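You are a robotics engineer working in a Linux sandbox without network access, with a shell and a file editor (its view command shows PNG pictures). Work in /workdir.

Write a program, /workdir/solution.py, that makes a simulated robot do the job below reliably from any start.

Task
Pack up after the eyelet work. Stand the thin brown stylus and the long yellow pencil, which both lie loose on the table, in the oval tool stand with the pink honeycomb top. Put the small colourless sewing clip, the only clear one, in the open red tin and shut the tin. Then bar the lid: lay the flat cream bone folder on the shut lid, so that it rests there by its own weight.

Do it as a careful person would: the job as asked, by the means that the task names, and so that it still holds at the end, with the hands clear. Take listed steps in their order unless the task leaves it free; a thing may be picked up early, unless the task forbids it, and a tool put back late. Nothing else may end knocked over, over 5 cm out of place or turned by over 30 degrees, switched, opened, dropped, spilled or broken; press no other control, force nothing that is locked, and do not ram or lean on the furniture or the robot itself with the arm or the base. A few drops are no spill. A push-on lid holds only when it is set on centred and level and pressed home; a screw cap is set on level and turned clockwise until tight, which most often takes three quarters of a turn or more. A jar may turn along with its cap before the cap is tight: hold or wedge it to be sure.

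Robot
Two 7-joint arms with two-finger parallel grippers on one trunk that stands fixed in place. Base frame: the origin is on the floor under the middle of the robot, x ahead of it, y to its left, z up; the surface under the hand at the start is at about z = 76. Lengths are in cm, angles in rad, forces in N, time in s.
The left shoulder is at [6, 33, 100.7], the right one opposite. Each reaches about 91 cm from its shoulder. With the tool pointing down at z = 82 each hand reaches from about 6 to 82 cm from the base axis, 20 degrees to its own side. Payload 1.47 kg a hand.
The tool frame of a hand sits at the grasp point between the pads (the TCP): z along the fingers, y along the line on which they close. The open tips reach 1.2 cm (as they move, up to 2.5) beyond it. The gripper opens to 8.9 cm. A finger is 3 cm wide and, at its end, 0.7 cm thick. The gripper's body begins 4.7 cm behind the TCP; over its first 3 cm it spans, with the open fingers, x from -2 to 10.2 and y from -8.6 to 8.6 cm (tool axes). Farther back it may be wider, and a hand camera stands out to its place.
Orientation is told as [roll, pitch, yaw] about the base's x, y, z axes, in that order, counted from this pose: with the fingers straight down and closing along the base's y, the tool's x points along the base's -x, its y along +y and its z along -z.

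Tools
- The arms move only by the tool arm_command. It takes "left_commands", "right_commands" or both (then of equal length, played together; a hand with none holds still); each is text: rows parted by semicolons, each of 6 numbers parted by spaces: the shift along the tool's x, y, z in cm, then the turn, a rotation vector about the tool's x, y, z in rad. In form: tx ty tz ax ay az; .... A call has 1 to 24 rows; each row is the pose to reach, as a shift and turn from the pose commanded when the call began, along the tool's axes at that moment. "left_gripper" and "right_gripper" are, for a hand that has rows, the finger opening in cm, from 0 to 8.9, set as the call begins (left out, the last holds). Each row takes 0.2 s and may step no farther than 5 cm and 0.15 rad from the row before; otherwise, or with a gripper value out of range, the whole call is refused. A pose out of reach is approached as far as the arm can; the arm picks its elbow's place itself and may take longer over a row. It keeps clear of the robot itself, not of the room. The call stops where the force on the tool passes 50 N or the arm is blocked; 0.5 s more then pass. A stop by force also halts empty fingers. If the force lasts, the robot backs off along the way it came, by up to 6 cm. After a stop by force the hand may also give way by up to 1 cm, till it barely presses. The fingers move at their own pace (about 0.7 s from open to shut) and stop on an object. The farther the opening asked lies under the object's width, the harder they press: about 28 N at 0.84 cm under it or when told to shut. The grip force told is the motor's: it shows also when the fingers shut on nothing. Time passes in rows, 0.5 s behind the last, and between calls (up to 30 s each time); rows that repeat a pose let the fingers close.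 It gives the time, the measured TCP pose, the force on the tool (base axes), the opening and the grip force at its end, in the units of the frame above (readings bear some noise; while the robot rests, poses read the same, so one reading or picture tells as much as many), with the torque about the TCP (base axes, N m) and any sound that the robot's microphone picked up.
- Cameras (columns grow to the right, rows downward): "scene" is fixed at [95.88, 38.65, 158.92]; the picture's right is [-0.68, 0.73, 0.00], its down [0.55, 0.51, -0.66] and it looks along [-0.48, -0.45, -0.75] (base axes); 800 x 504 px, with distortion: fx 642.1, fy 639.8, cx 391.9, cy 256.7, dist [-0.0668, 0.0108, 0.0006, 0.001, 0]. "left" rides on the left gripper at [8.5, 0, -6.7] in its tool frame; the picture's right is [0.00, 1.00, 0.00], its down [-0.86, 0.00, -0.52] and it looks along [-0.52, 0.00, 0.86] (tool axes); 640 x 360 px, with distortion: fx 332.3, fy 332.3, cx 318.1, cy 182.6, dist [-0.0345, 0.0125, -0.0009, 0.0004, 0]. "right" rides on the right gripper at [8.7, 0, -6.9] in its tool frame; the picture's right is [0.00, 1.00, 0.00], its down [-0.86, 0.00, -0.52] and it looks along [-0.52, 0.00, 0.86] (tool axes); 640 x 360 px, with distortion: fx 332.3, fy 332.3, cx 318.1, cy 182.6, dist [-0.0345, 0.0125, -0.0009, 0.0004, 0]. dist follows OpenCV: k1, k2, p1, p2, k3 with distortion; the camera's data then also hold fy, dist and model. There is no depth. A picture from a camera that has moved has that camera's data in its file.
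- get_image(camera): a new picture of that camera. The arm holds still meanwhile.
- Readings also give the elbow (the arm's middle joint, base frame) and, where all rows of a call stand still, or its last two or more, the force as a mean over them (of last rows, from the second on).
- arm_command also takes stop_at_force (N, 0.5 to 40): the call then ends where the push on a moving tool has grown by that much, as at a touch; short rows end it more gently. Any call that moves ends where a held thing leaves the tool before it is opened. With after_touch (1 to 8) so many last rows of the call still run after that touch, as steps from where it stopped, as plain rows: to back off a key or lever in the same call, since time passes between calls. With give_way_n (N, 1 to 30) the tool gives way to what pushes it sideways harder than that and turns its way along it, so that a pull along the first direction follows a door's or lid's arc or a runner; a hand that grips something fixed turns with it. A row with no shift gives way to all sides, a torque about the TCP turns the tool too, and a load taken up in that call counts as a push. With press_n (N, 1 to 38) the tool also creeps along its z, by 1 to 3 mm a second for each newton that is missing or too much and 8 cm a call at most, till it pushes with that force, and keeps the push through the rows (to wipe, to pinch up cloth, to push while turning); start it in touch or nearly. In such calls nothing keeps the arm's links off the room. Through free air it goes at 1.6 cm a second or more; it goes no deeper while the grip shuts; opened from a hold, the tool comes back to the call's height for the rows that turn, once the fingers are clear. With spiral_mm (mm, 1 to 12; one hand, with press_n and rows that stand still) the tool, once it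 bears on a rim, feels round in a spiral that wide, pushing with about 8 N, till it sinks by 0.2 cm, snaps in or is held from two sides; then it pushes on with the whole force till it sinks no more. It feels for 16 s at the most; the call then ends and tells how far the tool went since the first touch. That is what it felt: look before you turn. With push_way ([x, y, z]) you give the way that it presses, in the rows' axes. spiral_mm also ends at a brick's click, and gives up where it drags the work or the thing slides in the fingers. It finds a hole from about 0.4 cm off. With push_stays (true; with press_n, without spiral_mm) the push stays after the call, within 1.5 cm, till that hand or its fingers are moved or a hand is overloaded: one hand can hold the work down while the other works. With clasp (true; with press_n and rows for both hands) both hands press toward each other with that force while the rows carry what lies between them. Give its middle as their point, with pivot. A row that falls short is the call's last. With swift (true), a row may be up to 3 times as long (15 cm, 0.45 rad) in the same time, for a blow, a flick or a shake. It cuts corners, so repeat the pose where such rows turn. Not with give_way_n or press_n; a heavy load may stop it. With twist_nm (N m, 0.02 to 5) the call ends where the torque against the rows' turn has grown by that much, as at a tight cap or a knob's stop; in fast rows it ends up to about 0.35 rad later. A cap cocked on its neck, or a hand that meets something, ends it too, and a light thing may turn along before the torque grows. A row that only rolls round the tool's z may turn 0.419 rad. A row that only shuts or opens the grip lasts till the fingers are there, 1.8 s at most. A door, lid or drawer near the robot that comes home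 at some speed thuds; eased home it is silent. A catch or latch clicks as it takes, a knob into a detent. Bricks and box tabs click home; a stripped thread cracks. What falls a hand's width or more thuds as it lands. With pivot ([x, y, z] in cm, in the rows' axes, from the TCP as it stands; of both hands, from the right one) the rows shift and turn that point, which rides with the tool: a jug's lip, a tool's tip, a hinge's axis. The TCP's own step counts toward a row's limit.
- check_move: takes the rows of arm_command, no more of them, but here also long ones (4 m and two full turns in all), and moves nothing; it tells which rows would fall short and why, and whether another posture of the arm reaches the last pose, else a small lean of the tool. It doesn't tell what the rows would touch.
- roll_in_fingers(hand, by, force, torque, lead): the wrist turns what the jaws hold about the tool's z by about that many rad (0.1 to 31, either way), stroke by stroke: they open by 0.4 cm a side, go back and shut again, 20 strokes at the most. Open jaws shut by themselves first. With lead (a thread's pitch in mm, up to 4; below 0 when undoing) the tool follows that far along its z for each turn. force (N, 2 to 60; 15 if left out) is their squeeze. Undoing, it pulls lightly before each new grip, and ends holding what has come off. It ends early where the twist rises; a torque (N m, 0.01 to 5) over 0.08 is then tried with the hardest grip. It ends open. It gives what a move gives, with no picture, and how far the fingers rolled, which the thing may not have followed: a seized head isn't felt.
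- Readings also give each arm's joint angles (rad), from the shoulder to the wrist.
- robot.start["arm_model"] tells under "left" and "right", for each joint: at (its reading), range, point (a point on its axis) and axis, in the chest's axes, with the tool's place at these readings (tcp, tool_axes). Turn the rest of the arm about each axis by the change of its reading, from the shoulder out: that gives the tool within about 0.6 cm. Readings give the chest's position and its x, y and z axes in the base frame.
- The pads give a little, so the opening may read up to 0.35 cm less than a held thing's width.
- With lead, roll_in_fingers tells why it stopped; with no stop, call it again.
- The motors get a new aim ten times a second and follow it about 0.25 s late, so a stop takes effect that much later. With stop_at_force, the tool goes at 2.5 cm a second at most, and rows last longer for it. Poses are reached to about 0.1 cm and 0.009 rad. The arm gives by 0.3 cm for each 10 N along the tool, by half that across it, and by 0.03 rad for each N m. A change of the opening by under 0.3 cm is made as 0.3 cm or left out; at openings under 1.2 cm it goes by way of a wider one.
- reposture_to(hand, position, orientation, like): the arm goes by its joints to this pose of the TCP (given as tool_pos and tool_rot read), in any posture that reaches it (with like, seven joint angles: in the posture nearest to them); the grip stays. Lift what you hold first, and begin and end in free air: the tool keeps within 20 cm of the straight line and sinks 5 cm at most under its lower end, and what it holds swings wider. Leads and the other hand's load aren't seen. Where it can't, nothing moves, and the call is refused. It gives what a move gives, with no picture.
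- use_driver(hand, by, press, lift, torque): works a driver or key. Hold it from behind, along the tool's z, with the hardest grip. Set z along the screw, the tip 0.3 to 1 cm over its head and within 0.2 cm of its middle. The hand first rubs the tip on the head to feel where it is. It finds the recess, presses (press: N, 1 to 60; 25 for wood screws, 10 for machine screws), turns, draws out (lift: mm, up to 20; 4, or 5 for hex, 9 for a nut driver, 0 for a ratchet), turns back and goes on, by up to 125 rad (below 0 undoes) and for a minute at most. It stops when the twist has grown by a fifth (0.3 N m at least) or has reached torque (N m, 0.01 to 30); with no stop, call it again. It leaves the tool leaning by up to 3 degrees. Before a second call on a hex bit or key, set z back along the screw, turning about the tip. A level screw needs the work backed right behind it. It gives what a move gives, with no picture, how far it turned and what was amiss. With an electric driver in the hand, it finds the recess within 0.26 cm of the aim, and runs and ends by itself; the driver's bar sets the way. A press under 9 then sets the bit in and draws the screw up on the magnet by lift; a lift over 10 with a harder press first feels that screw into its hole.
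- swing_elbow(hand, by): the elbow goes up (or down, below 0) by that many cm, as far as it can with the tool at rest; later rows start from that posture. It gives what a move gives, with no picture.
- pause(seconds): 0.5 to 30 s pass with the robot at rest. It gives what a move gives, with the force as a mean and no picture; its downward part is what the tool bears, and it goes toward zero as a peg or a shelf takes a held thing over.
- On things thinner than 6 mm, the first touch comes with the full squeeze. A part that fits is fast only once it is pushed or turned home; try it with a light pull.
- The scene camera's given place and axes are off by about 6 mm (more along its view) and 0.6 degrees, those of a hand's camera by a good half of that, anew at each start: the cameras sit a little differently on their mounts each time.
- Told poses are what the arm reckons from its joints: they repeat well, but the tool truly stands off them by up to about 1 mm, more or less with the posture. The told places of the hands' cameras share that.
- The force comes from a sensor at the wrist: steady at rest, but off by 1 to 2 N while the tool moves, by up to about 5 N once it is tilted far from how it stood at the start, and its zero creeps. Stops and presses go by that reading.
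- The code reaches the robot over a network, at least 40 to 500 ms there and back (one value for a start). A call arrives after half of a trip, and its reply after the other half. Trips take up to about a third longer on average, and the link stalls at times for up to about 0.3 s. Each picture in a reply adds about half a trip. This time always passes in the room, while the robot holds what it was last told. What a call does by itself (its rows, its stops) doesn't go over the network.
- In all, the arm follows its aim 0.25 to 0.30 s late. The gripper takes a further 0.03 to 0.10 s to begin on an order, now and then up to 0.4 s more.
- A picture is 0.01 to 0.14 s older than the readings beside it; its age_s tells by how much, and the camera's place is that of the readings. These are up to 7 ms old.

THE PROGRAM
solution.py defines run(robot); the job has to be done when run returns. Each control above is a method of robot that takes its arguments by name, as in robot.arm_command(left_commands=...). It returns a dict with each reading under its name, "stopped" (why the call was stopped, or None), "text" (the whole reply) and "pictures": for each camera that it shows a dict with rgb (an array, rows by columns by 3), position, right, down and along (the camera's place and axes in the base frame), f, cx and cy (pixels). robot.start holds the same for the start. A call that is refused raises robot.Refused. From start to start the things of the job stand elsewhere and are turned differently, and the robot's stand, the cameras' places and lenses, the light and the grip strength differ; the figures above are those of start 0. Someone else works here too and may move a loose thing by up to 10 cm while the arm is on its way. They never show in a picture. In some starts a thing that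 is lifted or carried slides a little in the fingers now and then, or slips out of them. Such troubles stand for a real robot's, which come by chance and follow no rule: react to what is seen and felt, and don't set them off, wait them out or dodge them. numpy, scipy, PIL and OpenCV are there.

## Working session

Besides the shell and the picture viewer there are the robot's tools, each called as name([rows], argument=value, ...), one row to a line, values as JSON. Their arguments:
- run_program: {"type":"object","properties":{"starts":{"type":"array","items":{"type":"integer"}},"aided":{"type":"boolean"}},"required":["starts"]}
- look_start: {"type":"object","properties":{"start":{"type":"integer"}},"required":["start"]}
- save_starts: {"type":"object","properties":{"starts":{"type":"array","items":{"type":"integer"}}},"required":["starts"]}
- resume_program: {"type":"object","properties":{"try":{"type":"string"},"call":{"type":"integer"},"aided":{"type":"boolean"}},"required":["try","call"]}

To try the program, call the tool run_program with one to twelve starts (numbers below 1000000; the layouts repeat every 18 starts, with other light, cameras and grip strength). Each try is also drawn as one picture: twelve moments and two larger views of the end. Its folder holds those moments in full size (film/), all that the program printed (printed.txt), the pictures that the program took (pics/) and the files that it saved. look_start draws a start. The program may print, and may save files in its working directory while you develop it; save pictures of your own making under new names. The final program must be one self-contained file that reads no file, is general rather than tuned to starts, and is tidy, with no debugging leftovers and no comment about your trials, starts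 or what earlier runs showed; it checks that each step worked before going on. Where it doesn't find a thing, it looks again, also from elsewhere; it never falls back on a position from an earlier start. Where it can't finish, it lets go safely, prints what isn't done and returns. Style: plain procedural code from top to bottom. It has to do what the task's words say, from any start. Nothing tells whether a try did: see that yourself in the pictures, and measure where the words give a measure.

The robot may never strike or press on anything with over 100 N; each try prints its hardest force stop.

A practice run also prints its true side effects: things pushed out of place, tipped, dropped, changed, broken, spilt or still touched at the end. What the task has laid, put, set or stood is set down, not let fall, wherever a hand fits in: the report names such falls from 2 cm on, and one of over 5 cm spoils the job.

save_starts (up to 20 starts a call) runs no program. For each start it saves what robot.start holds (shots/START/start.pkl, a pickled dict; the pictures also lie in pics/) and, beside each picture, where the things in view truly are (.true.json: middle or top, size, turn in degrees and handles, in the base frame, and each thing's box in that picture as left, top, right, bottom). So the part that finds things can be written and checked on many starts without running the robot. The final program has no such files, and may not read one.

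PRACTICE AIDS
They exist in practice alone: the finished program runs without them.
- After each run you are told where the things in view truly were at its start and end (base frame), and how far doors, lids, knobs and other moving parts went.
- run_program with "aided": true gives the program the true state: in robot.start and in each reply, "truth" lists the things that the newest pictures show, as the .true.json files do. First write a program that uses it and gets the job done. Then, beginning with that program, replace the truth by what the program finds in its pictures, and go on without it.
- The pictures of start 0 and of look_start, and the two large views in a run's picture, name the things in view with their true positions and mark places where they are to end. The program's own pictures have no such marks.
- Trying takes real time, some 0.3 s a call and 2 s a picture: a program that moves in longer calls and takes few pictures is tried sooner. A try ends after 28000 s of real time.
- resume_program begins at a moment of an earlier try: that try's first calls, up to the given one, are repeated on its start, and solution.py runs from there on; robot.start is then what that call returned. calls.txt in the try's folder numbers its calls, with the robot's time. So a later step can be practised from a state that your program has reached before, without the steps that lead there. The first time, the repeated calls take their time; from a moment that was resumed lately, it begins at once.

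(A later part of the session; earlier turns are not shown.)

run_program(starts=[180,186,192,193,194,195,196,197,198,199,19,20], aided=true)

```text
start 180: the program ran to its end; ended at 423 s after 191 calls; force stops 0; side effects: none; picture: runs/044_start180/film.png
truly, at the start (base frame, cm): pencil middle [42.5, -21.7, 76.4], turned -90.0 degrees; tool stand middle [60.0, -8.0, 77.7], turned -90.0 degrees; embossing stylus middle [41.0, -0.9, 76.3], turned -90.0 degrees; sewing clip middle [56.0, 22.0, 76.3], turned -90.0 degrees; eyelet tin middle [55.0, 10.0, 76.5], turned -90.0 degrees; tin lid middle [55.0, 15.4, 80.4], turned to 115.0 degrees (shut 0.0, open 115.0); bone folder middle [78.6, -16.1, 76.5], turned -174.0 degrees; eyelet middle [53.8, 10.0, 76.3], turned -53.0 degrees; eyelet middle [55.0, 12.2, 76.3], turned -53.0 degrees; eyelet middle [55.9, 11.1, 76.3], turned -53.0 degrees; eyelet middle [55.3, 7.8, 76.3], turned -53.0 degrees; eyelet middle [55.7, 8.9, 76.3], turned -53.0 degrees; clip jaw middle [56.0, 21.8, 76.6], turned to -0.0 degrees (shut 0.0, open 32.0)
truly, at the end (base frame, cm): pencil middle [60.0, -10.8, 83.9], turned 164.0 degrees; tool stand middle [60.0, -8.0, 77.7], turned -90.0 degrees; embossing stylus middle [59.2, -5.4, 82.9], turned -175.0 degrees; eyelet tin middle [55.4, 9.5, 76.5], turned -89.0 degrees; tin lid middle [55.4, 9.5, 77.2], turned to 1.4 degrees (shut 0.0, open 115.0); bone folder middle [55.1, 9.3, 77.6], turned -136.0 degrees
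truly, parts that move: tin lid turns from 0 (shut) to 115 (open) degrees: 115 at the start, 0.3 to 115 on the way, 1.4 at the end; clip jaw turns from 0 (shut) to 32 (open) degrees: -0 at the start, -0 to 2 on the way, -0 at the end; clip jaw turns from 0 (shut) to 32 (open) degrees: -0 at the start, -0 to -0 on the way, -0 at the end; tag end turns from 0 (shut) to 80 (open) degrees: 0 at the start, 0 to 0 on the way, -0 at the end; clip jaw turns from 0 (shut) to 32 (open) degrees: 2 at the start, 2 to 2 on the way, 2 at the end; booklet cover turns from 0 (shut) to 178 (open) degrees: -0 at the start, -0 to -0 on the way, -0 at the end; pliers handle turns from 0 (shut) to 8 (open) degrees: -0 at the start, -0 to -0 on the way, -0 at the end; clip jaw turns from 0 (shut) to 32 (open) degrees: -0 at the start, -0 to -0 on the way, -0 at the end

start 186: the program ran to its end; ended at 540 s after 292 calls; force stops 0; side effects: none; picture: runs/044_start186/film.png
truly, at the start (base frame, cm): pencil middle [37.5, -21.8, 76.4], turned -90.0 degrees; tool stand middle [55.0, -8.0, 77.7], turned -90.0 degrees; embossing stylus middle [36.0, -0.9, 76.3], turned -90.0 degrees; sewing clip middle [51.0, 22.0, 76.3], turned -90.0 degrees; eyelet tin middle [50.0, 10.0, 76.5], turned -90.0 degrees; tin lid middle [50.0, 15.4, 80.4], turned to 115.0 degrees (shut 0.0, open 115.0); bone folder middle [73.6, -16.1, 76.5], turned -174.0 degrees; clip jaw middle [51.0, 21.8, 76.6], turned to -0.0 degrees (shut 0.0, open 32.0); eyelet middle [50.0, 12.2, 76.3], turned -53.0 degrees; eyelet middle [48.8, 10.0, 76.3], turned -53.0 degrees; eyelet middle [50.9, 11.1, 76.3], turned -53.0 degrees; eyelet middle [50.7, 8.9, 76.3], turned -53.0 degrees; eyelet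 middle [50.3, 7.8, 76.3], turned -53.0 degrees; plain gift tag middle [63.3, 36.5, 76.0], turned 121.0 degrees; tag end middle [65.6, 37.9, 76.0], turned to 0.0 degrees (shut 0.0, open 80.0); clip jaw middle [71.9, 5.2, 76.8], turned to 2.0 degrees (shut 0.0, open 32.0)
truly, at the end (base frame, cm): pencil middle [55.0, -10.8, 83.9], turned 136.0 degrees; tool stand middle [55.0, -8.0, 77.7], turned -90.0 degrees; embossing stylus middle [54.3, -5.5, 82.9], turned -168.0 degrees; sewing clip middle [50.7, 4.4, 76.3], turned 20.0 degrees; eyelet tin middle [50.0, 10.0, 76.5], turned -90.0 degrees; tin lid middle [50.0, 15.4, 80.4], turned to 115.0 degrees (shut 0.0, open 115.0); bone folder middle [73.6, -16.1, 76.5], turned -174.0 degrees; eyelet middle [50.0, 12.2, 76.3], turned -53.0 degrees; eyelet middle [48.8, 10.0, 76.3], turned -53.0 degrees; eyelet middle [50.3, 9.5, 76.3], turned -92.0 degrees; eyelet middle [50.9, 8.8, 76.3], turned -34.0 degrees; rubber stamp middle [65.0, -56.0, 79.2], turned -80.0 degrees; eyelet middle [50.2, 7.7, 76.3], turned -55.0 degrees; clip jaw middle [50.9, 4.5, 76.6], turned to -0.0 degrees (shut 0.0, open 32.0)
truly, parts that move: tin lid turns from 0 (shut) to 115 (open) degrees: 115 at the start, 115 to 115 on the way, 115 at the end; clip jaw turns from 0 (shut) to 32 (open) degrees: -0 at the start, -0 to -0 on the way, -0 at the end; tag end turns from 0 (shut) to 80 (open) degrees: 0 at the start, 0 to 0 on the way, 0 at the end; clip jaw turns from 0 (shut) to 32 (open) degrees: 2 at the start, 2 to 2 on the way, 2 at the end; clip jaw turns from 0 (shut) to 32 (open) degrees: -0 at the start, -0 to 12.8 on the way, -0 at the end; tag end turns from 0 (shut) to 80 (open) degrees: 0 at the start, 0 to 0 on the way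, 0 at the end; tag end turns from 0 (shut) to 80 (open) degrees: 0 at the start, 0 to 0 on the way, 0 at the end; booklet cover turns from 0 (shut) to 178 (open) degrees: -0 at the start, -0 to -0 on the way, -0 at the end
Trouble: stopped in row 1 (left hand): the held thing left the tool; t
Trouble: there is no room to get at the clip
Trouble: there is no room to get at the clip
Trouble: there is no room to get at the clip
Trouble: there is no room to get at the clip
Trouble: there is no room to get at the clip
Trouble: there is no room to get at the clip
Not done: put the clip in the tin
Not done: shut the tin
Not done: lay the folder on the lid

start 192: the program ran to its end; ended at 458 s after 209 calls; force stops 0; side effects: none; picture: runs/044_start192/film.png
truly, at the start (base frame, cm): pencil middle [47.5, -31.8, 76.4], turned -90.0 degrees; tool stand middle [65.0, -18.0, 77.7], turned -90.0 degrees; embossing stylus middle [46.0, -10.9, 76.3], turned -90.0 degrees; sewing clip middle [61.0, 12.0, 76.3], turned -90.0 degrees; eyelet tin middle [60.0, 0.0, 76.5], turned -90.0 degrees; tin lid middle [60.0, 5.4, 80.4], turned to 115.0 degrees (shut 0.0, open 115.0); bone folder middle [83.6, -26.1, 76.5], turned -174.0 degrees; clip jaw middle [61.0, 11.8, 76.6], turned to -0.0 degrees (shut 0.0, open 32.0); eyelet middle [60.0, 2.2, 76.3], turned -53.0 degrees; eyelet middle [58.8, 0.0, 76.3], turned -53.0 degrees; eyelet middle [60.9, 1.1, 76.3], turned -53.0 degrees; eyelet middle [60.7, -1.1, 76.3], turned -53.0 degrees; eyelet middle [60.3, -2.2, 76.3], turned -53.0 degrees; plain gift tag middle [73.3, 26.5, 76.0], turned 121.0 degrees; tag end middle [75.6, 27.9, 76.0], turned to 0.0 degrees (shut 0.0, open 80.0)
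truly, at the end (base frame, cm): pencil middle [65.1, -20.8, 83.9], turned 148.0 degrees; tool stand middle [65.0, -18.0, 77.7], turned -90.0 degrees; embossing stylus middle [65.1, -15.4, 82.9], turned -179.0 degrees; eyelet tin middle [60.0, -0.3, 76.5], turned -90.0 degrees; tin lid middle [60.0, -0.3, 77.2], turned to 0.4 degrees (shut 0.0, open 115.0); bone folder middle [59.9, 0.1, 77.5], turned 135.0 degrees
truly, parts that move: tin lid turns from 0 (shut) to 115 (open) degrees: 115 at the start, -0 to 115 on the way, 0.4 at the end; clip jaw turns from 0 (shut) to 32 (open) degrees: -0 at the start, -0 to 2 on the way, 2 at the end; tag end turns from 0 (shut) to 80 (open) degrees: 0 at the start, 0 to 0 on the way, -0 at the end; clip jaw turns from 0 (shut) to 32 (open) degrees: -0 at the start, -0 to -0 on the way, -0 at the end; clip jaw turns from 0 (shut) to 32 (open) degrees: 2 at the start, 2 to 2 on the way, 2 at the end; booklet cover turns from 0 (shut) to 178 (open) degrees: -0 at the start, -0 to -0 on the way, -0 at the end; tag end turns from 0 (shut) to 80 (open) degrees: 0 at the start, 0 to 0 on the way, 0 at the end; tag end turns from 0 (shut) to 80 (open) degrees: -0 at the start, -0 to -0 on the way, -0 at the end

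start 193: the program ran to its end; ended at 549 s after 251 calls; force stops 0; side effects: none; picture: runs/044_start193/film.png
truly, at the start (base frame, cm): pencil middle [47.5, -31.8, 76.4], turned -90.0 degrees; tool stand middle [65.0, -18.0, 77.7], turned -90.0 degrees; embossing stylus middle [46.0, -10.9, 76.3], turned -90.0 degrees; sewing clip middle [61.0, 12.0, 76.3], turned -90.0 degrees; eyelet tin middle [60.0, 0.0, 76.5], turned -90.0 degrees; tin lid middle [60.0, 5.4, 80.4], turned to 115.0 degrees (shut 0.0, open 115.0); bone folder middle [83.6, -26.1, 76.5], turned -174.0 degrees; clip jaw middle [61.0, 11.8, 76.6], turned to -0.0 degrees (shut 0.0, open 32.0); eyelet middle [58.8, 0.0, 76.3], turned -53.0 degrees; eyelet middle [60.0, 2.2, 76.3], turned -53.0 degrees; eyelet middle [60.9, 1.1, 76.3], turned -53.0 degrees; eyelet middle [60.7, -1.1, 76.3], turned -53.0 degrees; eyelet middle [60.3, -2.2, 76.3], turned -53.0 degrees
truly, at the end (base frame, cm): pencil middle [65.0, -20.9, 83.9], turned 154.0 degrees; tool stand middle [65.0, -18.0, 77.7], turned -90.0 degrees; embossing stylus middle [65.3, -15.4, 82.9], turned 146.0 degrees; eyelet tin middle [60.7, -1.4, 76.5], turned -90.0 degrees; tin lid middle [60.7, -1.4, 77.2], turned to 1.6 degrees (shut 0.0, open 115.0); bone folder middle [83.6, -26.1, 76.5], turned -174.0 degrees
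truly, parts that move: tin lid turns from 0 (shut) to 115 (open) degrees: 115 at the start, 1.6 to 115 on the way, 1.6 at the end; clip jaw turns from 0 (shut) to 32 (open) degrees: -0 at the start, -0 to 2 on the way, -0 at the end; tag end turns from 0 (shut) to 80 (open) degrees: 0 at the start, 0 to 0 on the way, -0 at the end; clip jaw turns from 0 (shut) to 32 (open) degrees: -0 at the start, -0 to -0 on the way, -0 at the end; clip jaw turns from 0 (shut) to 32 (open) degrees: 2 at the start, 2 to 2 on the way, 2 at the end; booklet cover turns from 0 (shut) to 178 (open) degrees: -0 at the start, -0 to -0 on the way, -0 at the end; tag end turns from 0 (shut) to 80 (open) degrees: 0 at the start, 0 to 0 on the way, 0 at the end; tag end turns from 0 (shut) to 80 (open) degrees: 0 at the start, 0 to 0 on the way, 0 at the end
Not done: shut the tin
Not done: lay the folder on the lid

start 194: the program ran to its end; ended at 453 s after 222 calls; force stops 0; side effects: none; picture: runs/044_start194/film.png
truly, at the start (base frame, cm): pencil middle [32.5, -31.8, 76.4], turned -90.0 degrees; tool stand middle [50.0, -18.0, 77.7], turned -90.0 degrees; embossing stylus middle [31.0, -10.9, 76.3], turned -90.0 degrees; sewing clip middle [46.0, 12.0, 76.3], turned -90.0 degrees; eyelet tin middle [45.0, 0.0, 76.5], turned -90.0 degrees; tin lid middle [45.0, 5.4, 80.4], turned to 115.0 degrees (shut 0.0, open 115.0); bone folder middle [68.6, -26.1, 76.5], turned -174.0 degrees; clip jaw middle [46.0, 11.8, 76.6], turned to -0.0 degrees (shut 0.0, open 32.0); eyelet middle [45.0, 2.2, 76.3], turned -53.0 degrees; eyelet middle [43.8, 0.0, 76.3], turned -53.0 degrees; eyelet middle [45.9, 1.1, 76.3], turned -53.0 degrees; eyelet middle [45.7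, -1.1, 76.3], turned -53.0 degrees; eyelet middle [45.3, -2.2, 76.3], turned -53.0 degrees; plain gift tag middle [58.3, 26.5, 76.0], turned 121.0 degrees; tag end middle [60.6, 27.9, 76.0], turned to 0.0 degrees (shut 0.0, open 80.0); pear card middle [67.5, -31.8, 77.6], turned 23.0 degrees
truly, at the end (base frame, cm): pencil middle [50.0, -20.9, 83.9], turned 139.0 degrees; tool stand middle [50.0, -18.0, 77.7], turned -90.0 degrees; embossing stylus middle [49.3, -15.4, 82.9], turned 170.0 degrees; sewing clip middle [43.3, -1.8, 76.7], turned -60.0 degrees; eyelet tin middle [45.0, -0.1, 76.5], turned -90.0 degrees; tin lid middle [45.0, -0.1, 77.2], turned to 1.0 degrees (shut 0.0, open 115.0); bone folder middle [45.1, 0.2, 77.6], turned -135.0 degrees; plain gift tag middle [58.3, 26.5, 76.0], turned 121.0 degrees; plain gift tag middle [61.0, 36.2, 76.0], turned 38.0 degrees; tag end middle [60.6, 27.9, 76.0], turned to 0.0 degrees (shut 0.0, open 80.0); tag end middle [62.6, 34.1, 76.0], turned to 0.0 degrees (shut 0.0, open 80.0); album page middle [62.5, 46.5, 76.0], turned -73.0 degrees; pear card middle [67.5, -31.8, 77.6], turned 23.0 degrees; offcut card middle [67.9, -37.1, 76.0], turned 19.0 degrees; rubber stamp middle [60.0, -66.0, 79.2], turned -80.0 degrees; clip jaw middle [43.4, -1.9, 77.0], turned to -0.0 degrees (shut 0.0, open 32.0)
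truly, parts that move: tin lid turns from 0 (shut) to 115 (open) degrees: 115 at the start, 0.1 to 115 on the way, 1 at the end; clip jaw turns from 0 (shut) to 32 (open) degrees: -0 at the start, -0 to 2 on the way, -0 at the end; tag end turns from 0 (shut) to 80 (open) degrees: 0 at the start, 0 to 0 on the way, 0 at the end; tag end turns from 0 (shut) to 80 (open) degrees: 0 at the start, 0 to 0 on the way, 0 at the end; tag end turns from 0 (shut) to 80 (open) degrees: 0 at the start, 0 to 0 on the way, 0 at the end; clip jaw turns from 0 (shut) to 32 (open) degrees: 2 at the start, 2 to 2 on the way, 2 at the end; booklet cover turns from 0 (shut) to 178 (open) degrees: -0 at the start, -0 to -0 on the way, -0 at the end; clip jaw turns from 0 (shut) to 32 (open) degrees: 2.1 at the start, 2.1 to 2.1 on the way, 2.1 at the end

start 195: the program ran to its end; ended at 652 s after 316 calls; force stops 0; side effects: bone folder was dropped, not set down; picture: runs/044_start195/film.png
truly, at the start (base frame, cm): pencil middle [42.5, -31.8, 76.4], turned -90.0 degrees; tool stand middle [60.0, -18.0, 77.7], turned -90.0 degrees; embossing stylus middle [41.0, -10.9, 76.3], turned -90.0 degrees; sewing clip middle [56.0, 12.0, 76.3], turned -90.0 degrees; eyelet tin middle [55.0, 0.0, 76.5], turned -90.0 degrees; tin lid middle [55.0, 5.4, 80.4], turned to 115.0 degrees (shut 0.0, open 115.0); bone folder middle [78.6, -26.1, 76.5], turned -174.0 degrees; clip jaw middle [56.0, 11.8, 76.6], turned to -0.0 degrees (shut 0.0, open 32.0); eyelet middle [55.0, 2.2, 76.3], turned -53.0 degrees; eyelet middle [53.8, 0.0, 76.3], turned -53.0 degrees; eyelet middle [55.9, 1.1, 76.3], turned -53.0 degrees; eyelet middle [55.7, -1.1, 76.3], turned -53.0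 degrees; eyelet middle [55.3, -2.2, 76.3], turned -53.0 degrees; plain gift tag middle [68.3, 26.5, 76.0], turned 121.0 degrees; tag end middle [70.6, 27.9, 76.0], turned to 0.0 degrees (shut 0.0, open 80.0); plain gift tag middle [71.0, 36.2, 76.0], turned 38.0 degrees
truly, at the end (base frame, cm): pencil middle [60.1, -20.8, 83.9], turned 159.0 degrees; tool stand middle [60.0, -18.0, 77.7], turned -90.0 degrees; embossing stylus middle [60.1, -15.3, 82.9], turned -175.0 degrees; sewing clip middle [53.7, -2.4, 76.7], turned -135.0 degrees; eyelet tin middle [55.3, -0.5, 76.5], turned -90.0 degrees; tin lid middle [55.3, -0.5, 77.2], turned to 1.0 degrees (shut 0.0, open 115.0); bone folder middle [55.4, -0.2, 77.6], turned -135.0 degrees
truly, parts that move: tin lid turns from 0 (shut) to 115 (open) degrees: 115 at the start, 0.2 to 115 on the way, 1 at the end; clip jaw turns from 0 (shut) to 32 (open) degrees: -0 at the start, -0 to 2 on the way, -0 at the end; tag end turns from 0 (shut) to 80 (open) degrees: 0 at the start, 0 to 0 on the way, 0 at the end; tag end turns from 0 (shut) to 80 (open) degrees: 0 at the start, 0 to 0 on the way, 0 at the end; tag end turns from 0 (shut) to 80 (open) degrees: 0 at the start, 0 to 0 on the way, 0 at the end; clip jaw turns from 0 (shut) to 32 (open) degrees: -0 at the start, -0 to -0 on the way, -0 at the end; clip jaw turns from 0 (shut) to 32 (open) degrees: 2 at the start, 2 to 2 on the way, 2 at the end; booklet cover turns from 0 (shut) to 178 (open) degrees: -0 at the start, -0 to -0 on the way, -0 at the end

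start 196: the program ran to its end; ended at 562 s after 259 calls; force stops 0; side effects: none; picture: runs/044_start196/film.png
truly, at the start (base frame, cm): pencil middle [37.5, -21.8, 76.4], turned -90.0 degrees; tool stand middle [55.0, -8.0, 77.7], turned -90.0 degrees; embossing stylus middle [36.0, -0.9, 76.3], turned -90.0 degrees; sewing clip middle [51.0, 22.0, 76.3], turned -90.0 degrees; eyelet tin middle [50.0, 10.0, 76.5], turned -90.0 degrees; tin lid middle [50.0, 15.4, 80.4], turned to 115.0 degrees (shut 0.0, open 115.0); bone folder middle [73.6, -16.1, 76.5], turned -174.0 degrees; clip jaw middle [51.0, 21.8, 76.6], turned to -0.0 degrees (shut 0.0, open 32.0); eyelet middle [50.0, 12.2, 76.3], turned -53.0 degrees; eyelet middle [50.9, 11.1, 76.3], turned -53.0 degrees; eyelet middle [48.8, 10.0, 76.3], turned -53.0 degrees; plain gift tag middle [63.3, 36.5, 76.0], turned 121.0 degrees; eyelet middle [50.7, 8.9, 76.3], turned -53.0 degrees; eyelet middle [50.3, 7.8, 76.3], turned -53.0 degrees; tag end middle [65.6, 37.9, 76.0], turned to 0.0 degrees (shut 0.0, open 80.0); plain gift tag middle [66.0, 46.2, 76.0], turned 38.0 degrees
truly, at the end (base frame, cm): pencil middle [55.0, -10.9, 83.9], turned 166.0 degrees; tool stand middle [55.0, -8.0, 77.7], turned -90.0 degrees; embossing stylus middle [54.3, -5.4, 82.9], turned -172.0 degrees; eyelet tin middle [50.1, 9.9, 76.5], turned -90.0 degrees; tin lid middle [50.1, 9.9, 77.1], turned to 0.1 degrees (shut 0.0, open 115.0); bone folder middle [50.1, 10.1, 77.5], turned -135.0 degrees; rubber stamp middle [65.0, -56.0, 79.2], turned -80.0 degrees
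truly, parts that move: tin lid turns from 0 (shut) to 115 (open) degrees: 115 at the start, -0 to 115 on the way, 0.1 at the end; clip jaw turns from 0 (shut) to 32 (open) degrees: -0 at the start, -0 to 3.1 on the way, 3.1 at the end; tag end turns from 0 (shut) to 80 (open) degrees: 0 at the start, 0 to 0 on the way, -0 at the end; clip jaw turns from 0 (shut) to 32 (open) degrees: -0 at the start, -0 to -0 on the way, -0 at the end; clip jaw turns from 0 (shut) to 32 (open) degrees: 2 at the start, 2 to 2 on the way, 2 at the end; tag end turns from 0 (shut) to 80 (open) degrees: 0 at the start, 0 to 0 on the way, 0 at the end; tag end turns from 0 (shut) to 80 (open) degrees: 0 at the start, 0 to 0 on the way, 0 at the end; booklet cover turns from 0 (shut) to 178 (open) degrees: -0 at the start, -0 to -0 on the way, -0 at the end

start 197: the program ran to its end; ended at 587 s after 308 calls; force stops 0; side effects: none; picture: runs/044_start197/film.png
truly, at the start (base frame, cm): pencil middle [32.5, -31.8, 76.4], turned -90.0 degrees; tool stand middle [50.0, -18.0, 77.7], turned -90.0 degrees; embossing stylus middle [31.0, -10.9, 76.3], turned -90.0 degrees; sewing clip middle [46.0, 12.0, 76.3], turned -90.0 degrees; eyelet tin middle [45.0, 0.0, 76.5], turned -90.0 degrees; tin lid middle [45.0, 5.4, 80.4], turned to 115.0 degrees (shut 0.0, open 115.0); bone folder middle [68.6, -26.1, 76.5], turned -174.0 degrees; clip jaw middle [46.0, 11.8, 76.6], turned to -0.0 degrees (shut 0.0, open 32.0); eyelet middle [45.0, 2.2, 76.3], turned -53.0 degrees; eyelet middle [45.9, 1.1, 76.3], turned -53.0 degrees; eyelet middle [43.8, 0.0, 76.3], turned -53.0 degrees; eyelet middle [45.7, -1.1, 76.3], turned -53.0 degrees; eyelet middle [45.3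, -2.2, 76.3], turned -53.0 degrees; plain gift tag middle [58.3, 26.5, 76.0], turned 121.0 degrees; tag end middle [60.6, 27.9, 76.0], turned to 0.0 degrees (shut 0.0, open 80.0); clip jaw middle [66.9, -4.8, 76.8], turned to 2.0 degrees (shut 0.0, open 32.0)
truly, at the end (base frame, cm): pencil middle [50.1, -20.9, 83.9], turned -42.0 degrees; tool stand middle [50.0, -18.0, 77.7], turned -90.0 degrees; embossing stylus middle [49.3, -15.4, 82.9], turned -174.0 degrees; sewing clip middle [43.9, -1.6, 76.7], turned -64.0 degrees; eyelet tin middle [45.9, -0.2, 76.5], turned -94.0 degrees; tin lid middle [45.9, -0.2, 77.2], turned to 1.1 degrees (shut 0.0, open 115.0); bone folder middle [45.9, -0.3, 77.6], turned -139.0 degrees; plain gift tag middle [58.3, 26.5, 76.0], turned 121.0 degrees; plain gift tag middle [61.0, 36.2, 76.0], turned 38.0 degrees; tag end middle [60.6, 27.9, 76.0], turned to 0.0 degrees (shut 0.0, open 80.0); tag end middle [62.6, 34.1, 76.0], turned to 0.0 degrees (shut 0.0, open 80.0); album page middle [62.5, 46.5, 76.0], turned -73.0 degrees; pear card middle [67.5, -31.8, 77.6], turned 23.0 degrees; offcut card middle [67.9, -37.1, 76.0], turned 19.0 degrees; garden photo middle [70.5, 28.5, 76.0], turned -109.0 degrees; ruler middle [71.6, -42.1, 76.2], turned -33.0 degrees
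truly, parts that move: tin lid turns from 0 (shut) to 115 (open) degrees: 115 at the start, 0.1 to 115 on the way, 1.1 at the end; clip jaw turns from 0 (shut) to 32 (open) degrees: -0 at the start, -0 to -0 on the way, -0 at the end; tag end turns from 0 (shut) to 80 (open) degrees: 0 at the start, 0 to 0 on the way, 0 at the end; clip jaw turns from 0 (shut) to 32 (open) degrees: 2 at the start, 2 to 2 on the way, 2 at the end; clip jaw turns from 0 (shut) to 32 (open) degrees: -0 at the start, -0 to 2 on the way, -0 at the end; tag end turns from 0 (shut) to 80 (open) degrees: 0 at the start, 0 to 0 on the way, 0 at the end; tag end turns from 0 (shut) to 80 (open) degrees: 0 at the start, 0 to 0 on the way, 0 at the end; booklet cover turns from 0 (shut) to 178 (open) degrees: -0 at the start, -0 to -0 on the way, -0 at the end
Trouble: the fingers didn't get the folder squarely
Trouble: the fingers didn't get the folder squarely

start 198: the program ran to its end; ended at 602 s after 269 calls; force stops 0; side effects: none; picture: runs/044_start198/film.png
truly, at the start (base frame, cm): pencil middle [42.5, -21.8, 76.4], turned -90.0 degrees; tool stand middle [60.0, -8.0, 77.7], turned -90.0 degrees; embossing stylus middle [41.0, -0.9, 76.3], turned -90.0 degrees; sewing clip middle [56.0, 22.0, 76.3], turned -90.0 degrees; eyelet tin middle [55.0, 10.0, 76.5], turned -90.0 degrees; tin lid middle [55.0, 15.4, 80.4], turned to 115.0 degrees (shut 0.0, open 115.0); bone folder middle [78.6, -16.1, 76.5], turned -174.0 degrees; clip jaw middle [56.0, 21.8, 76.6], turned to -0.0 degrees (shut 0.0, open 32.0); eyelet middle [55.0, 12.2, 76.3], turned -53.0 degrees; eyelet middle [53.8, 10.0, 76.3], turned -53.0 degrees; eyelet middle [55.9, 11.1,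 76.3], turned -53.0 degrees; eyelet middle [55.7, 8.9, 76.3], turned -53.0 degrees; eyelet middle [55.3, 7.8, 76.3], turned -53.0 degrees; plain gift tag middle [68.3, 36.5, 76.0], turned 121.0 degrees; pear card middle [77.5, -21.8, 77.6], turned 23.0 degrees
truly, at the end (base frame, cm): pencil middle [60.0, -10.9, 83.9], turned 163.0 degrees; tool stand middle [60.0, -8.0, 77.7], turned -90.0 degrees; embossing stylus middle [59.3, -5.4, 82.9], turned -173.0 degrees; eyelet tin middle [55.0, 9.6, 76.5], turned -89.0 degrees; tin lid middle [55.0, 9.6, 77.2], turned to 1.1 degrees (shut 0.0, open 115.0); bone folder middle [55.3, 9.6, 77.6], turned -178.0 degrees
truly, parts that move: tin lid turns from 0 (shut) to 115 (open) degrees: 115 at the start, 0.1 to 115 on the way, 1.1 at the end; clip jaw turns from 0 (shut) to 32 (open) degrees: -0 at the start, -0 to 2 on the way, -0 at the end; clip jaw turns from 0 (shut) to 32 (open) degrees: -0 at the start, -0 to -0 on the way, -0 at the end; tag end turns from 0 (shut) to 80 (open) degrees: 0 at the start, 0 to 0 on the way, -0 at the end; clip jaw turns from 0 (shut) to 32 (open) degrees: 2 at the start, 1.9 to 2 on the way, 2 at the end; booklet cover turns from 0 (shut) to 178 (open) degrees: -0 at the start, -0 to -0 on the way, -0 at the end; pliers handle turns from 0 (shut) to 8 (open) degrees: -0 at the start, -0 to -0 on the way, -0 at the end; clip jaw turns from 0 (shut) to 32 (open) degrees: -0 at the start, -0 to -0 on the way, -0 at the end

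start 199: the program ran to its end; ended at 675 s after 316 calls; force stops 0; side effects: none; picture: runs/044_start199/film.png
truly, at the start (base frame, cm): pencil middle [32.5, -16.7, 76.4], turned -90.0 degrees; tool stand middle [50.0, -3.0, 77.7], turned -90.0 degrees; embossing stylus middle [31.0, 4.1, 76.3], turned -90.0 degrees; sewing clip middle [46.0, 27.0, 76.3], turned -90.0 degrees; eyelet tin middle [45.0, 15.0, 76.5], turned -90.0 degrees; tin lid middle [45.0, 20.4, 80.4], turned to 115.0 degrees (shut 0.0, open 115.0); bone folder middle [68.6, -11.1, 76.5], turned -174.0 degrees; clip jaw middle [46.0, 26.8, 76.6], turned to -0.0 degrees (shut 0.0, open 32.0); eyelet middle [45.0, 17.2, 76.3], turned -53.0 degrees; eyelet middle [45.9, 16.1, 76.3], turned -53.0 degrees; eyelet middle [43.8, 15.0, 76.3], turned -53.0 degrees; eyelet middle [45.7, 13.9, 76.3], turned -53.0 degrees; eyelet middle [45.3, 12.8, 76.3], turned -53.0 degrees; plain gift tag middle [58.2, 41.5, 76.0], turned 121.0 degrees; tag end middle [60.6, 42.9, 76.0], turned to 0.0 degrees (shut 0.0, open 80.0); tag end middle [62.6, 49.1, 76.0], turned to 0.0 degrees (shut 0.0, open 80.0)
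truly, at the end (base frame, cm): pencil middle [50.0, -5.8, 83.9], turned -3.0 degrees; tool stand middle [50.0, -3.0, 77.7], turned -90.0 degrees; embossing stylus middle [49.3, -0.3, 82.9], turned -160.0 degrees; eyelet tin middle [44.9, 14.8, 76.5], turned -89.0 degrees; tin lid middle [44.9, 14.8, 77.2], turned to 0.9 degrees (shut 0.0, open 115.0); bone folder middle [45.0, 14.8, 77.6], turned -180.0 degrees; plain gift tag middle [58.2, 41.5, 76.0], turned 121.0 degrees; tag end middle [60.6, 42.9, 76.0], turned to 0.0 degrees (shut 0.0, open 80.0); rubber stamp middle [60.0, -51.0, 79.2], turned -80.0 degrees; plain gift tag middle [61.0, 51.2, 76.0], turned 38.0 degrees; tag end middle [62.6, 49.1, 76.0], turned to 0.0 degrees (shut 0.0, open 80.0); title card middle [60.0, -63.0, 76.0], turned -94.0 degrees; garden photo middle [70.5, 43.5, 76.0], turned -109.0 degrees; album page middle [62.5, 61.5, 76.0], turned -73.0 degrees; offcut card middle [67.9, -22.1, 76.0], turned 19.0 degrees; pear card middle [67.5, -16.8, 77.6], turned 23.0 degrees
truly, parts that move: tin lid turns from 0 (shut) to 115 (open) degrees: 115 at the start, 0.4 to 115 on the way, 0.9 at the end; clip jaw turns from 0 (shut) to 32 (open) degrees: -0 at the start, -0 to 2 on the way, -0 at the end; tag end turns from 0 (shut) to 80 (open) degrees: 0 at the start, 0 to 0 on the way, 0 at the end; tag end turns from 0 (shut) to 80 (open) degrees: 0 at the start, 0 to 0 on the way, 0 at the end; tag end turns from 0 (shut) to 80 (open) degrees: 0 at the start, 0 to 0 on the way, -0 at the end; clip jaw turns from 0 (shut) to 32 (open) degrees: -0 at the start, -0 to -0 on the way, -0 at the end; clip jaw turns from 0 (shut) to 32 (open) degrees: 2 at the start, 2 to 2 on the way, 2 at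 the end; booklet cover turns from 0 (shut) to 178 (open) degrees: -0 at the start, -0 to -0 on the way, -0 at the end

start 19: the program ran to its end; ended at 599 s after 304 calls; force stops 0; side effects: none; picture: runs/044_start19/film.png
truly, at the start (base frame, cm): pencil middle [32.5, -16.8, 76.4], turned -90.0 degrees; tool stand middle [50.0, -3.0, 77.7], turned -90.0 degrees; embossing stylus middle [31.0, 4.1, 76.3], turned -90.0 degrees; sewing clip middle [46.0, 27.0, 76.3], turned -90.0 degrees; eyelet tin middle [45.0, 15.0, 76.5], turned -90.0 degrees; tin lid middle [45.0, 20.4, 80.4], turned to 115.0 degrees (shut 0.0, open 115.0); bone folder middle [68.6, -11.1, 76.5], turned -174.0 degrees; clip jaw middle [46.0, 26.8, 76.6], turned to -0.0 degrees (shut 0.0, open 32.0); eyelet middle [45.0, 17.2, 76.3], turned -53.0 degrees; eyelet middle [43.8, 15.0, 76.3], turned -53.0 degrees; eyelet middle [45.9, 16.1, 76.3], turned -53.0 degrees; eyelet middle [45.7, 13.9, 76.3], turned -53.0 degrees; pear card middle [67.5, -16.8, 77.6], turned 23.0 degrees; eyelet middle [45.3, 12.8, 76.3], turned -53.0 degrees; glue bottle middle [70.1, 6.4, 78.2], turned 146.0 degrees; offcut card middle [67.9, -22.1, 76.0], turned 19.0 degrees
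truly, at the end (base frame, cm): pencil middle [50.2, -5.9, 83.9], turned 177.0 degrees; tool stand middle [50.0, -3.0, 77.7], turned -90.0 degrees; embossing stylus middle [49.3, -0.4, 82.9], turned -160.0 degrees; eyelet tin middle [45.7, 14.4, 76.5], turned -82.0 degrees; tin lid middle [45.7, 14.4, 77.2], turned to 1.1 degrees (shut 0.0, open 115.0); bone folder middle [45.7, 14.4, 77.6], turned -173.0 degrees; rubber stamp middle [60.0, -51.0, 79.2], turned -80.0 degrees; title card middle [60.0, -63.0, 76.0], turned -94.0 degrees; eraser middle [71.0, -47.0, 76.6], turned -20.0 degrees; pear card middle [67.5, -16.8, 77.6], turned 23.0 degrees; ruler middle [71.6, -27.1, 76.2], turned -33.0 degrees
truly, parts that move: tin lid turns from 0 (shut) to 115 (open) degrees: 115 at the start, 0 to 115 on the way, 1.1 at the end; clip jaw turns from 0 (shut) to 32 (open) degrees: -0 at the start, -0 to 2 on the way, -0 at the end; clip jaw turns from 0 (shut) to 32 (open) degrees: -0 at the start, -0 to -0 on the way, -0 at the end; clip jaw turns from 0 (shut) to 32 (open) degrees: 2 at the start, 2 to 2 on the way, 2 at the end; tag end turns from 0 (shut) to 80 (open) degrees: 0 at the start, 0 to 0 on the way, -0 at the end; booklet cover turns from 0 (shut) to 178 (open) degrees: -0 at the start, -0 to -0 on the way, -0 at the end; pliers handle turns from 0 (shut) to 8 (open) degrees: -0 at the start, -0 to -0 on the way, -0 at the end; clip jaw turns from 0 (shut) to 32 (open) degrees: -0 at the start, -0 to -0 on the way, -0 at the end
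Trouble: stopped in row 1 (right hand): the held thing left the tool;

start 20: the program ran to its end; ended at 424 s after 191 calls; force stops 0; side effects: none; picture: runs/044_start20/film.png
truly, at the start (base frame, cm): pencil middle [37.5, -16.8, 76.4], turned -90.0 degrees; tool stand middle [55.0, -3.0, 77.7], turned -90.0 degrees; embossing stylus middle [36.0, 4.1, 76.3], turned -90.0 degrees; sewing clip middle [51.0, 27.0, 76.3], turned -90.0 degrees; eyelet tin middle [50.0, 15.0, 76.5], turned -90.0 degrees; tin lid middle [50.0, 20.4, 80.4], turned to 115.0 degrees (shut 0.0, open 115.0); bone folder middle [73.6, -11.1, 76.5], turned -174.0 degrees; clip jaw middle [51.0, 26.8, 76.6], turned to -0.0 degrees (shut 0.0, open 32.0); eyelet middle [50.0, 17.2, 76.3], turned -53.0 degrees; eyelet middle [50.9, 16.1, 76.3], turned -53.0 degrees; eyelet middle [48.8, 15.0, 76.3], turned -53.0 degrees; plain gift tag middle [63.3, 41.5, 76.0], turned 121.0 degrees; eyelet middle [50.3, 12.8, 76.3], turned -53.0 degrees; eyelet middle [50.7, 13.9, 76.3], turned -53.0 degrees; tag end middle [65.6, 42.9, 76.0], turned to 0.0 degrees (shut 0.0, open 80.0); pear card middle [72.5, -16.8, 77.6], turned 23.0 degrees
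truly, at the end (base frame, cm): pencil middle [54.9, -5.9, 83.9], turned 172.0 degrees; tool stand middle [55.0, -3.0, 77.7], turned -90.0 degrees; embossing stylus middle [54.3, -0.4, 82.9], turned 177.0 degrees; eyelet tin middle [50.1, 14.9, 76.5], turned -90.0 degrees; tin lid middle [50.1, 14.9, 77.2], turned to 0.6 degrees (shut 0.0, open 115.0); bone folder middle [50.1, 14.9, 77.5], turned 180.0 degrees; plain gift tag middle [63.3, 41.5, 76.0], turned 121.0 degrees; tag end middle [65.6, 42.9, 76.0], turned to 0.0 degrees (shut 0.0, open 80.0); rubber stamp middle [65.0, -51.0, 79.2], turned -80.0 degrees; plain gift tag middle [66.0, 51.2, 76.0], turned 38.0 degrees; tag end middle [67.6, 49.1, 76.0], turned to 0.0 degrees (shut 0.0, open 80.0)
truly, parts that move: tin lid turns from 0 (shut) to 115 (open) degrees: 115 at the start, 0.6 to 115 on the way, 0.6 at the end; clip jaw turns from 0 (shut) to 32 (open) degrees: -0 at the start, -0 to 2 on the way, -0 at the end; tag end turns from 0 (shut) to 80 (open) degrees: 0 at the start, 0 to 0 on the way, -0 at the end; tag end turns from 0 (shut) to 80 (open) degrees: 0 at the start, 0 to 0 on the way, 0 at the end; tag end turns from 0 (shut) to 80 (open) degrees: 0 at the start, 0 to 0 on the way, 0 at the end; clip jaw turns from 0 (shut) to 32 (open) degrees: -0 at the start, -0 to -0 on the way, -0 at the end; clip jaw turns from 0 (shut) to 32 (open) degrees: 2 at the start, 2 to 2 on the way, 2 at the end; booklet cover turns from 0 (shut) to 178 (open) degrees: -0 at the start, -0 to -0 on the way, -0 at the end
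```

```bash
cd /workdir && f=runs/044_start193/log.txt; n=$(grep -n "Done: put the clip" $f | cut -d: -f1); grep -E "INJECT|MOVED sewing|clip_at_tin" $f | cut -c1-170; sed -n "$n,+48p" $f | grep -v "look/travel\|park\|match\|PIC" | cut -c1-200; echo; grep "shut_tin/move" $f | cut -c1-170 | tail -8
```

```text
INJECTED DROP stylus [ 50.08 -14.59  81.03   1.21  -0.    -0.  ]
INJECTED DROP clip [61.76  0.23 88.24 -1.57 -0.   -0.3 ]
  MOVED sewing clip [61.7, 0.1, 85.7] -90.0 -> [61.6, 0.7, 76.6] -102.0 90
     clip_at_tin ((array([ 0.8 , -1.6 ,  2.75]), np.True_), ([61.6, 0.7, 76.6], -102.0, 90))
Done: put the clip in the tin
     fit_rim (array([59.96,  0.06,  1.57]), 0.57)
     recognise ('open tin', array([59.96,  0.06,  1.57]), ([60.0, 0.0, 76.5], -90.0, 0))
   268.8 shut_tin/travel/move/command l 1 [56.47  2.17 89.64 -0.55  0.48 -0.3 ] w 8.87 F [-0.5, -0.8, -0.6]   
   271.4 shut_tin/travel/move/command l 10 [59.99  9.71 89.65  0.    0.    0.  ] w 0.0 F [-0.1, -0.6, 0.0]   
   272.4 shut_tin/travel/move/command l 1 [60.    9.69 88.76 -0.    0.    0.  ] w 0.0 F [-0.5, -0.3, -0.2]   
   277.5 shut_tin/move/command l 22 [59.92  2.83 85.45 -0.    0.    0.  ] w 0.0 F [-0.5, -0.3, -0.1]   
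   281.5 shut_tin/move/command l 16 [59.92 -1.74 81.54 -0.   -0.   -0.01] w 0.0 F [-0.3, -0.5, -0.2]   
   285.5 shut_tin/move/command l 14 [60.18 -2.35 79.83  0.    0.    0.  ] w 0.0 F [-0.3, -0.8, 0.1] stopped in row  
     recognise ('open tin', None, ([60.2, -0.2, 76.5], -90.0, 0))
     recognise ('shut tin', array([60.17, -0.11,  1.57]), ([60.2, -0.2, 76.5], -90.0, 0))
     recognise ('shut tin', array([60.05, -0.22,  1.58]), ([60.2, -0.2, 76.5], -90.0, 0))
   305.6 shut_tin/travel/move/command r 2 [56.65 -2.18 92.78  0.55  0.49  0.29] w 8.87 F [0.3, -0.3, -0.2]   
   309.1 shut_tin/travel/move/command r 10 [60.15 -1.34 92.66  0.01 -0.    0.  ] w 0.0 F [0.3, 0.0, 0.2]   
   313.8 shut_tin/travel/move/command r 4 [60.04 -1.45 82.58  0.   -0.   -0.01] w 0.0 F [0.4, -0.3, 0.5]   
   318.4 shut_tin/move/command r 20 [60.18 -2.25 79.8   0.01  0.    0.01] w 0.0 F [-1.3, 1.1, 8.4]   
     recognise ('open tin', None, ([60.3, -0.4, 76.5], -90.0, 0))
     recognise ('shut tin', array([60.06, -0.34,  1.58]), ([60.3, -0.4, 76.5], -90.0, 0))
     recognise ('shut tin', array([60.09, -0.33,  1.58]), ([60.3, -0.4, 76.5], -90.0, 0))
   331.6 shut_tin/travel/move/command r 2 [56.58 -2.39 94.06  0.55  0.48  0.3 ] w 8.87 F [0.4, -0.3, 0.1]   
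   334.3 shut_tin/travel/move/command r 10 [60.12 -1.52 94.18  0.01  0.   -0.  ] w 0.0 F [0.2, 0.4, -0.1]   
   339.6 shut_tin/travel/move/command r 4 [60.03 -1.54 82.56  0.01  0.   -0.  ] w 0.0 F [0.6, -0.2, 0.3]   
   344.2 shut_tin/move/command r 20 [60.23 -2.42 79.8   0.    0.    0.01] w 0.0 F [-3.7, -0.6, 14.1]   

   344.2 shut_tin/move/command r 20 [60.23 -2.42 79.8   0.    0.    0.01] w 0.0 F [-3.7, -0.6, 14.1]   
   370.4 shut_tin/move/command r 20 [60.17 -2.49 79.82 -0.    0.01  0.  ] w 0.0 F [-0.1, 1.6, 7.4]   
   397.0 shut_tin/move/command r 20 [60.24 -2.8  79.81  0.    0.    0.01] w 0.0 F [-2.3, 0.5, 11.5]   
   423.8 shut_tin/move/command r 19 [60.15 -3.03 79.84 -0.01  0.   -0.  ] w 0.0 F [-0.8, -1.1, 4.2] stopped in row  
   451.7 shut_tin/move/command r 19 [60.21 -3.12 79.84  0.    0.    0.01] w 0.0 F [0.1, -0.3, 1.2] stopped in row  
   479.8 shut_tin/move/command r 20 [60.43 -3.13 79.85 -0.    0.    0.  ] w 0.0 F [0.0, -0.1, 0.7] stopped in row  
   507.5 shut_tin/move/command r 20 [60.59 -3.21 79.81 -0.    0.01  0.01] w 0.0 F [0.1, 1.4, 6.8]   
   535.5 shut_tin/move/command r 20 [60.44 -3.38 79.85  0.    0.01 -0.  ] w 0.0 F [-0.6, -0.7, 2.5] stopped in row  
```

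```bash
cd /workdir && f=runs/044_start186/log.txt; grep -E "INJECT|MOVED sewing|clip_at_tin|Trouble|plan|recognise \('clip" $f | cut -c1-170 | head -40; ls runs/044_start186/*.pkl | sed -n 28,42p
```

```text
     plan ('right', (0, 0, 0), array([40.97, -4.02,  1.62]))
     plan ('right', (0, 0, 0), array([ 42.88, -18.05,   1.32]))
INJECTED DROP pencil [ 38.79 -20.84  80.16   0.33   0.    -0.  ]
Trouble: the fingers have lost the pencil
     plan ('right', (0, 0, 0), array([ 42.85, -18.05,   1.32]))
     recognise ('clip', array([51.03, 22.08,  1.61]), ([51.0, 22.0, 76.3], -90.0, 0))
     plan ('left', (0, 3.141592653589793, 0.3), array([48.45,  8.25,  2.23]))
INJECTED DROP clip [49.98 20.   88.27 -1.38  0.05 -0.28]
  MOVED sewing clip [50.0, 20.0, 85.7] -80.0 -> [49.1, 25.2, 76.3] -159.0 1
Trouble: the fingers have lost the clip
     clip_at_tin (None, ([49.1, 25.2, 76.3], -159.0, 0))
     clip_at_tin (None, ([49.1, 25.2, 76.3], -159.0, 0))
     recognise ('clip', array([49.13, 25.33,  0.3 ]), ([49.1, 25.2, 76.3], -159.0, 0))
     recognise ('clip', array([49.23, 25.22,  0.38]), ([49.1, 25.2, 76.3], -159.0, 0))
     plan ('left', (0, 0, 0), array([48.45,  8.27,  5.37]))
  MOVED sewing clip [49.1, 25.1, 85.7] -158.0 -> [50.0, 20.7, 78.4] 177.0 65
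Trouble: the fingers have lost the clip
  MOVED sewing clip [50.0, 20.7, 78.4] 177.0 -> [52.4, 19.5, 76.5] 15.0 94
Trouble: stopped in row 1 (left hand): the held thing left the tool; the commanded pose is now the measured one
     clip_at_tin (None, ([52.4, 19.4, 76.5], 15.0, 90))
     recognise ('clip', array([52.44, 19.52,  0.12]), ([52.4, 19.4, 76.5], 15.0, 90))
     recognise ('clip', array([52.26, 19.45,  0.01]), ([52.4, 19.4, 76.5], 15.0, 90))
     plan ('left', (0, 0, 0), array([48.45,  8.25,  5.37]))
  MOVED sewing clip [52.3, 19.4, 76.5] 15.0 -> [52.2, 26.4, 76.5] 15.0 91
     recognise ('clip', array([52.18, 26.54,  0.1 ]), ([52.2, 26.5, 76.5], 14.0, 90))
     plan ('left', (0, 0, 0), array([48.45,  8.25,  5.37]))
  MOVED sewing clip [52.2, 26.4, 86.0] 6.0 -> [42.9, 22.6, 76.5] -78.0 90
Trouble: the fingers have lost the clip
     clip_at_tin (None, ([42.9, 22.6, 76.5], -78.0, 90))
     clip_at_tin (None, ([42.9, 22.6, 76.5], -78.0, 90))
     recognise ('clip', array([42.84, 22.61,  1.58]), ([42.9, 22.6, 76.5], -78.0, 90))
     recognise ('clip', array([43.01, 22.67,  1.64]), ([42.9, 22.6, 76.5], -78.0, 90))
     plan ('left', (0, 3.141592653589793, 0.3), array([52.15,  8.5 ,  1.57]))
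INJECTED DROP clip [49.98 15.09 88.18 -1.57  0.   -0.3 ]
  MOVED sewing clip [49.9, 15.2, 85.9] -89.0 -> [50.7, 4.5, 76.3] 20.0 1
Trouble: the fingers have lost the clip
     clip_at_tin (None, ([50.7, 4.4, 76.3], 20.0, 0))
     clip_at_tin (None, ([50.7, 4.4, 76.3], 20.0, 0))
     recognise ('clip', array([50.43,  3.96,  0.69]), ([50.7, 4.4, 76.3], 20.0, 0))
     recognise ('clip', array([50.8 ,  4.48,  0.35]), ([50.7, 4.4, 76.3], 20.0, 0))
runs/044_start186/p28_clip_in_tin-find-close_look-look.pkl
runs/044_start186/p29_put_clip-find-close_look-look.pkl
runs/044_start186/p30_put_clip-find-close_look.pkl
runs/044_start186/p31_put_clip-find-close_look-look.pkl
runs/044_start186/p32_put_clip-find-close_look-look.pkl
runs/044_start186/p33_put_clip-find-close_look-look.pkl
runs/044_start186/p34_put_clip-find-close_look.pkl
runs/044_start186/p35_put_clip-find-close_look-look.pkl
runs/044_start186/p36_clip_in_tin-find-close_look-look.pkl
runs/044_start186/p37_put_clip-find-close_look-look.pkl
runs/044_start186/p38_put_clip-find-close_look.pkl
runs/044_start186/p39_put_clip-find-close_look-look.pkl
runs/044_start186/p40_clip_in_tin-find-close_look-look.pkl
runs/044_start186/p41_put_clip-find-close_look-look.pkl
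runs/044_start186/p42_put_clip-find-close_look.pkl
```

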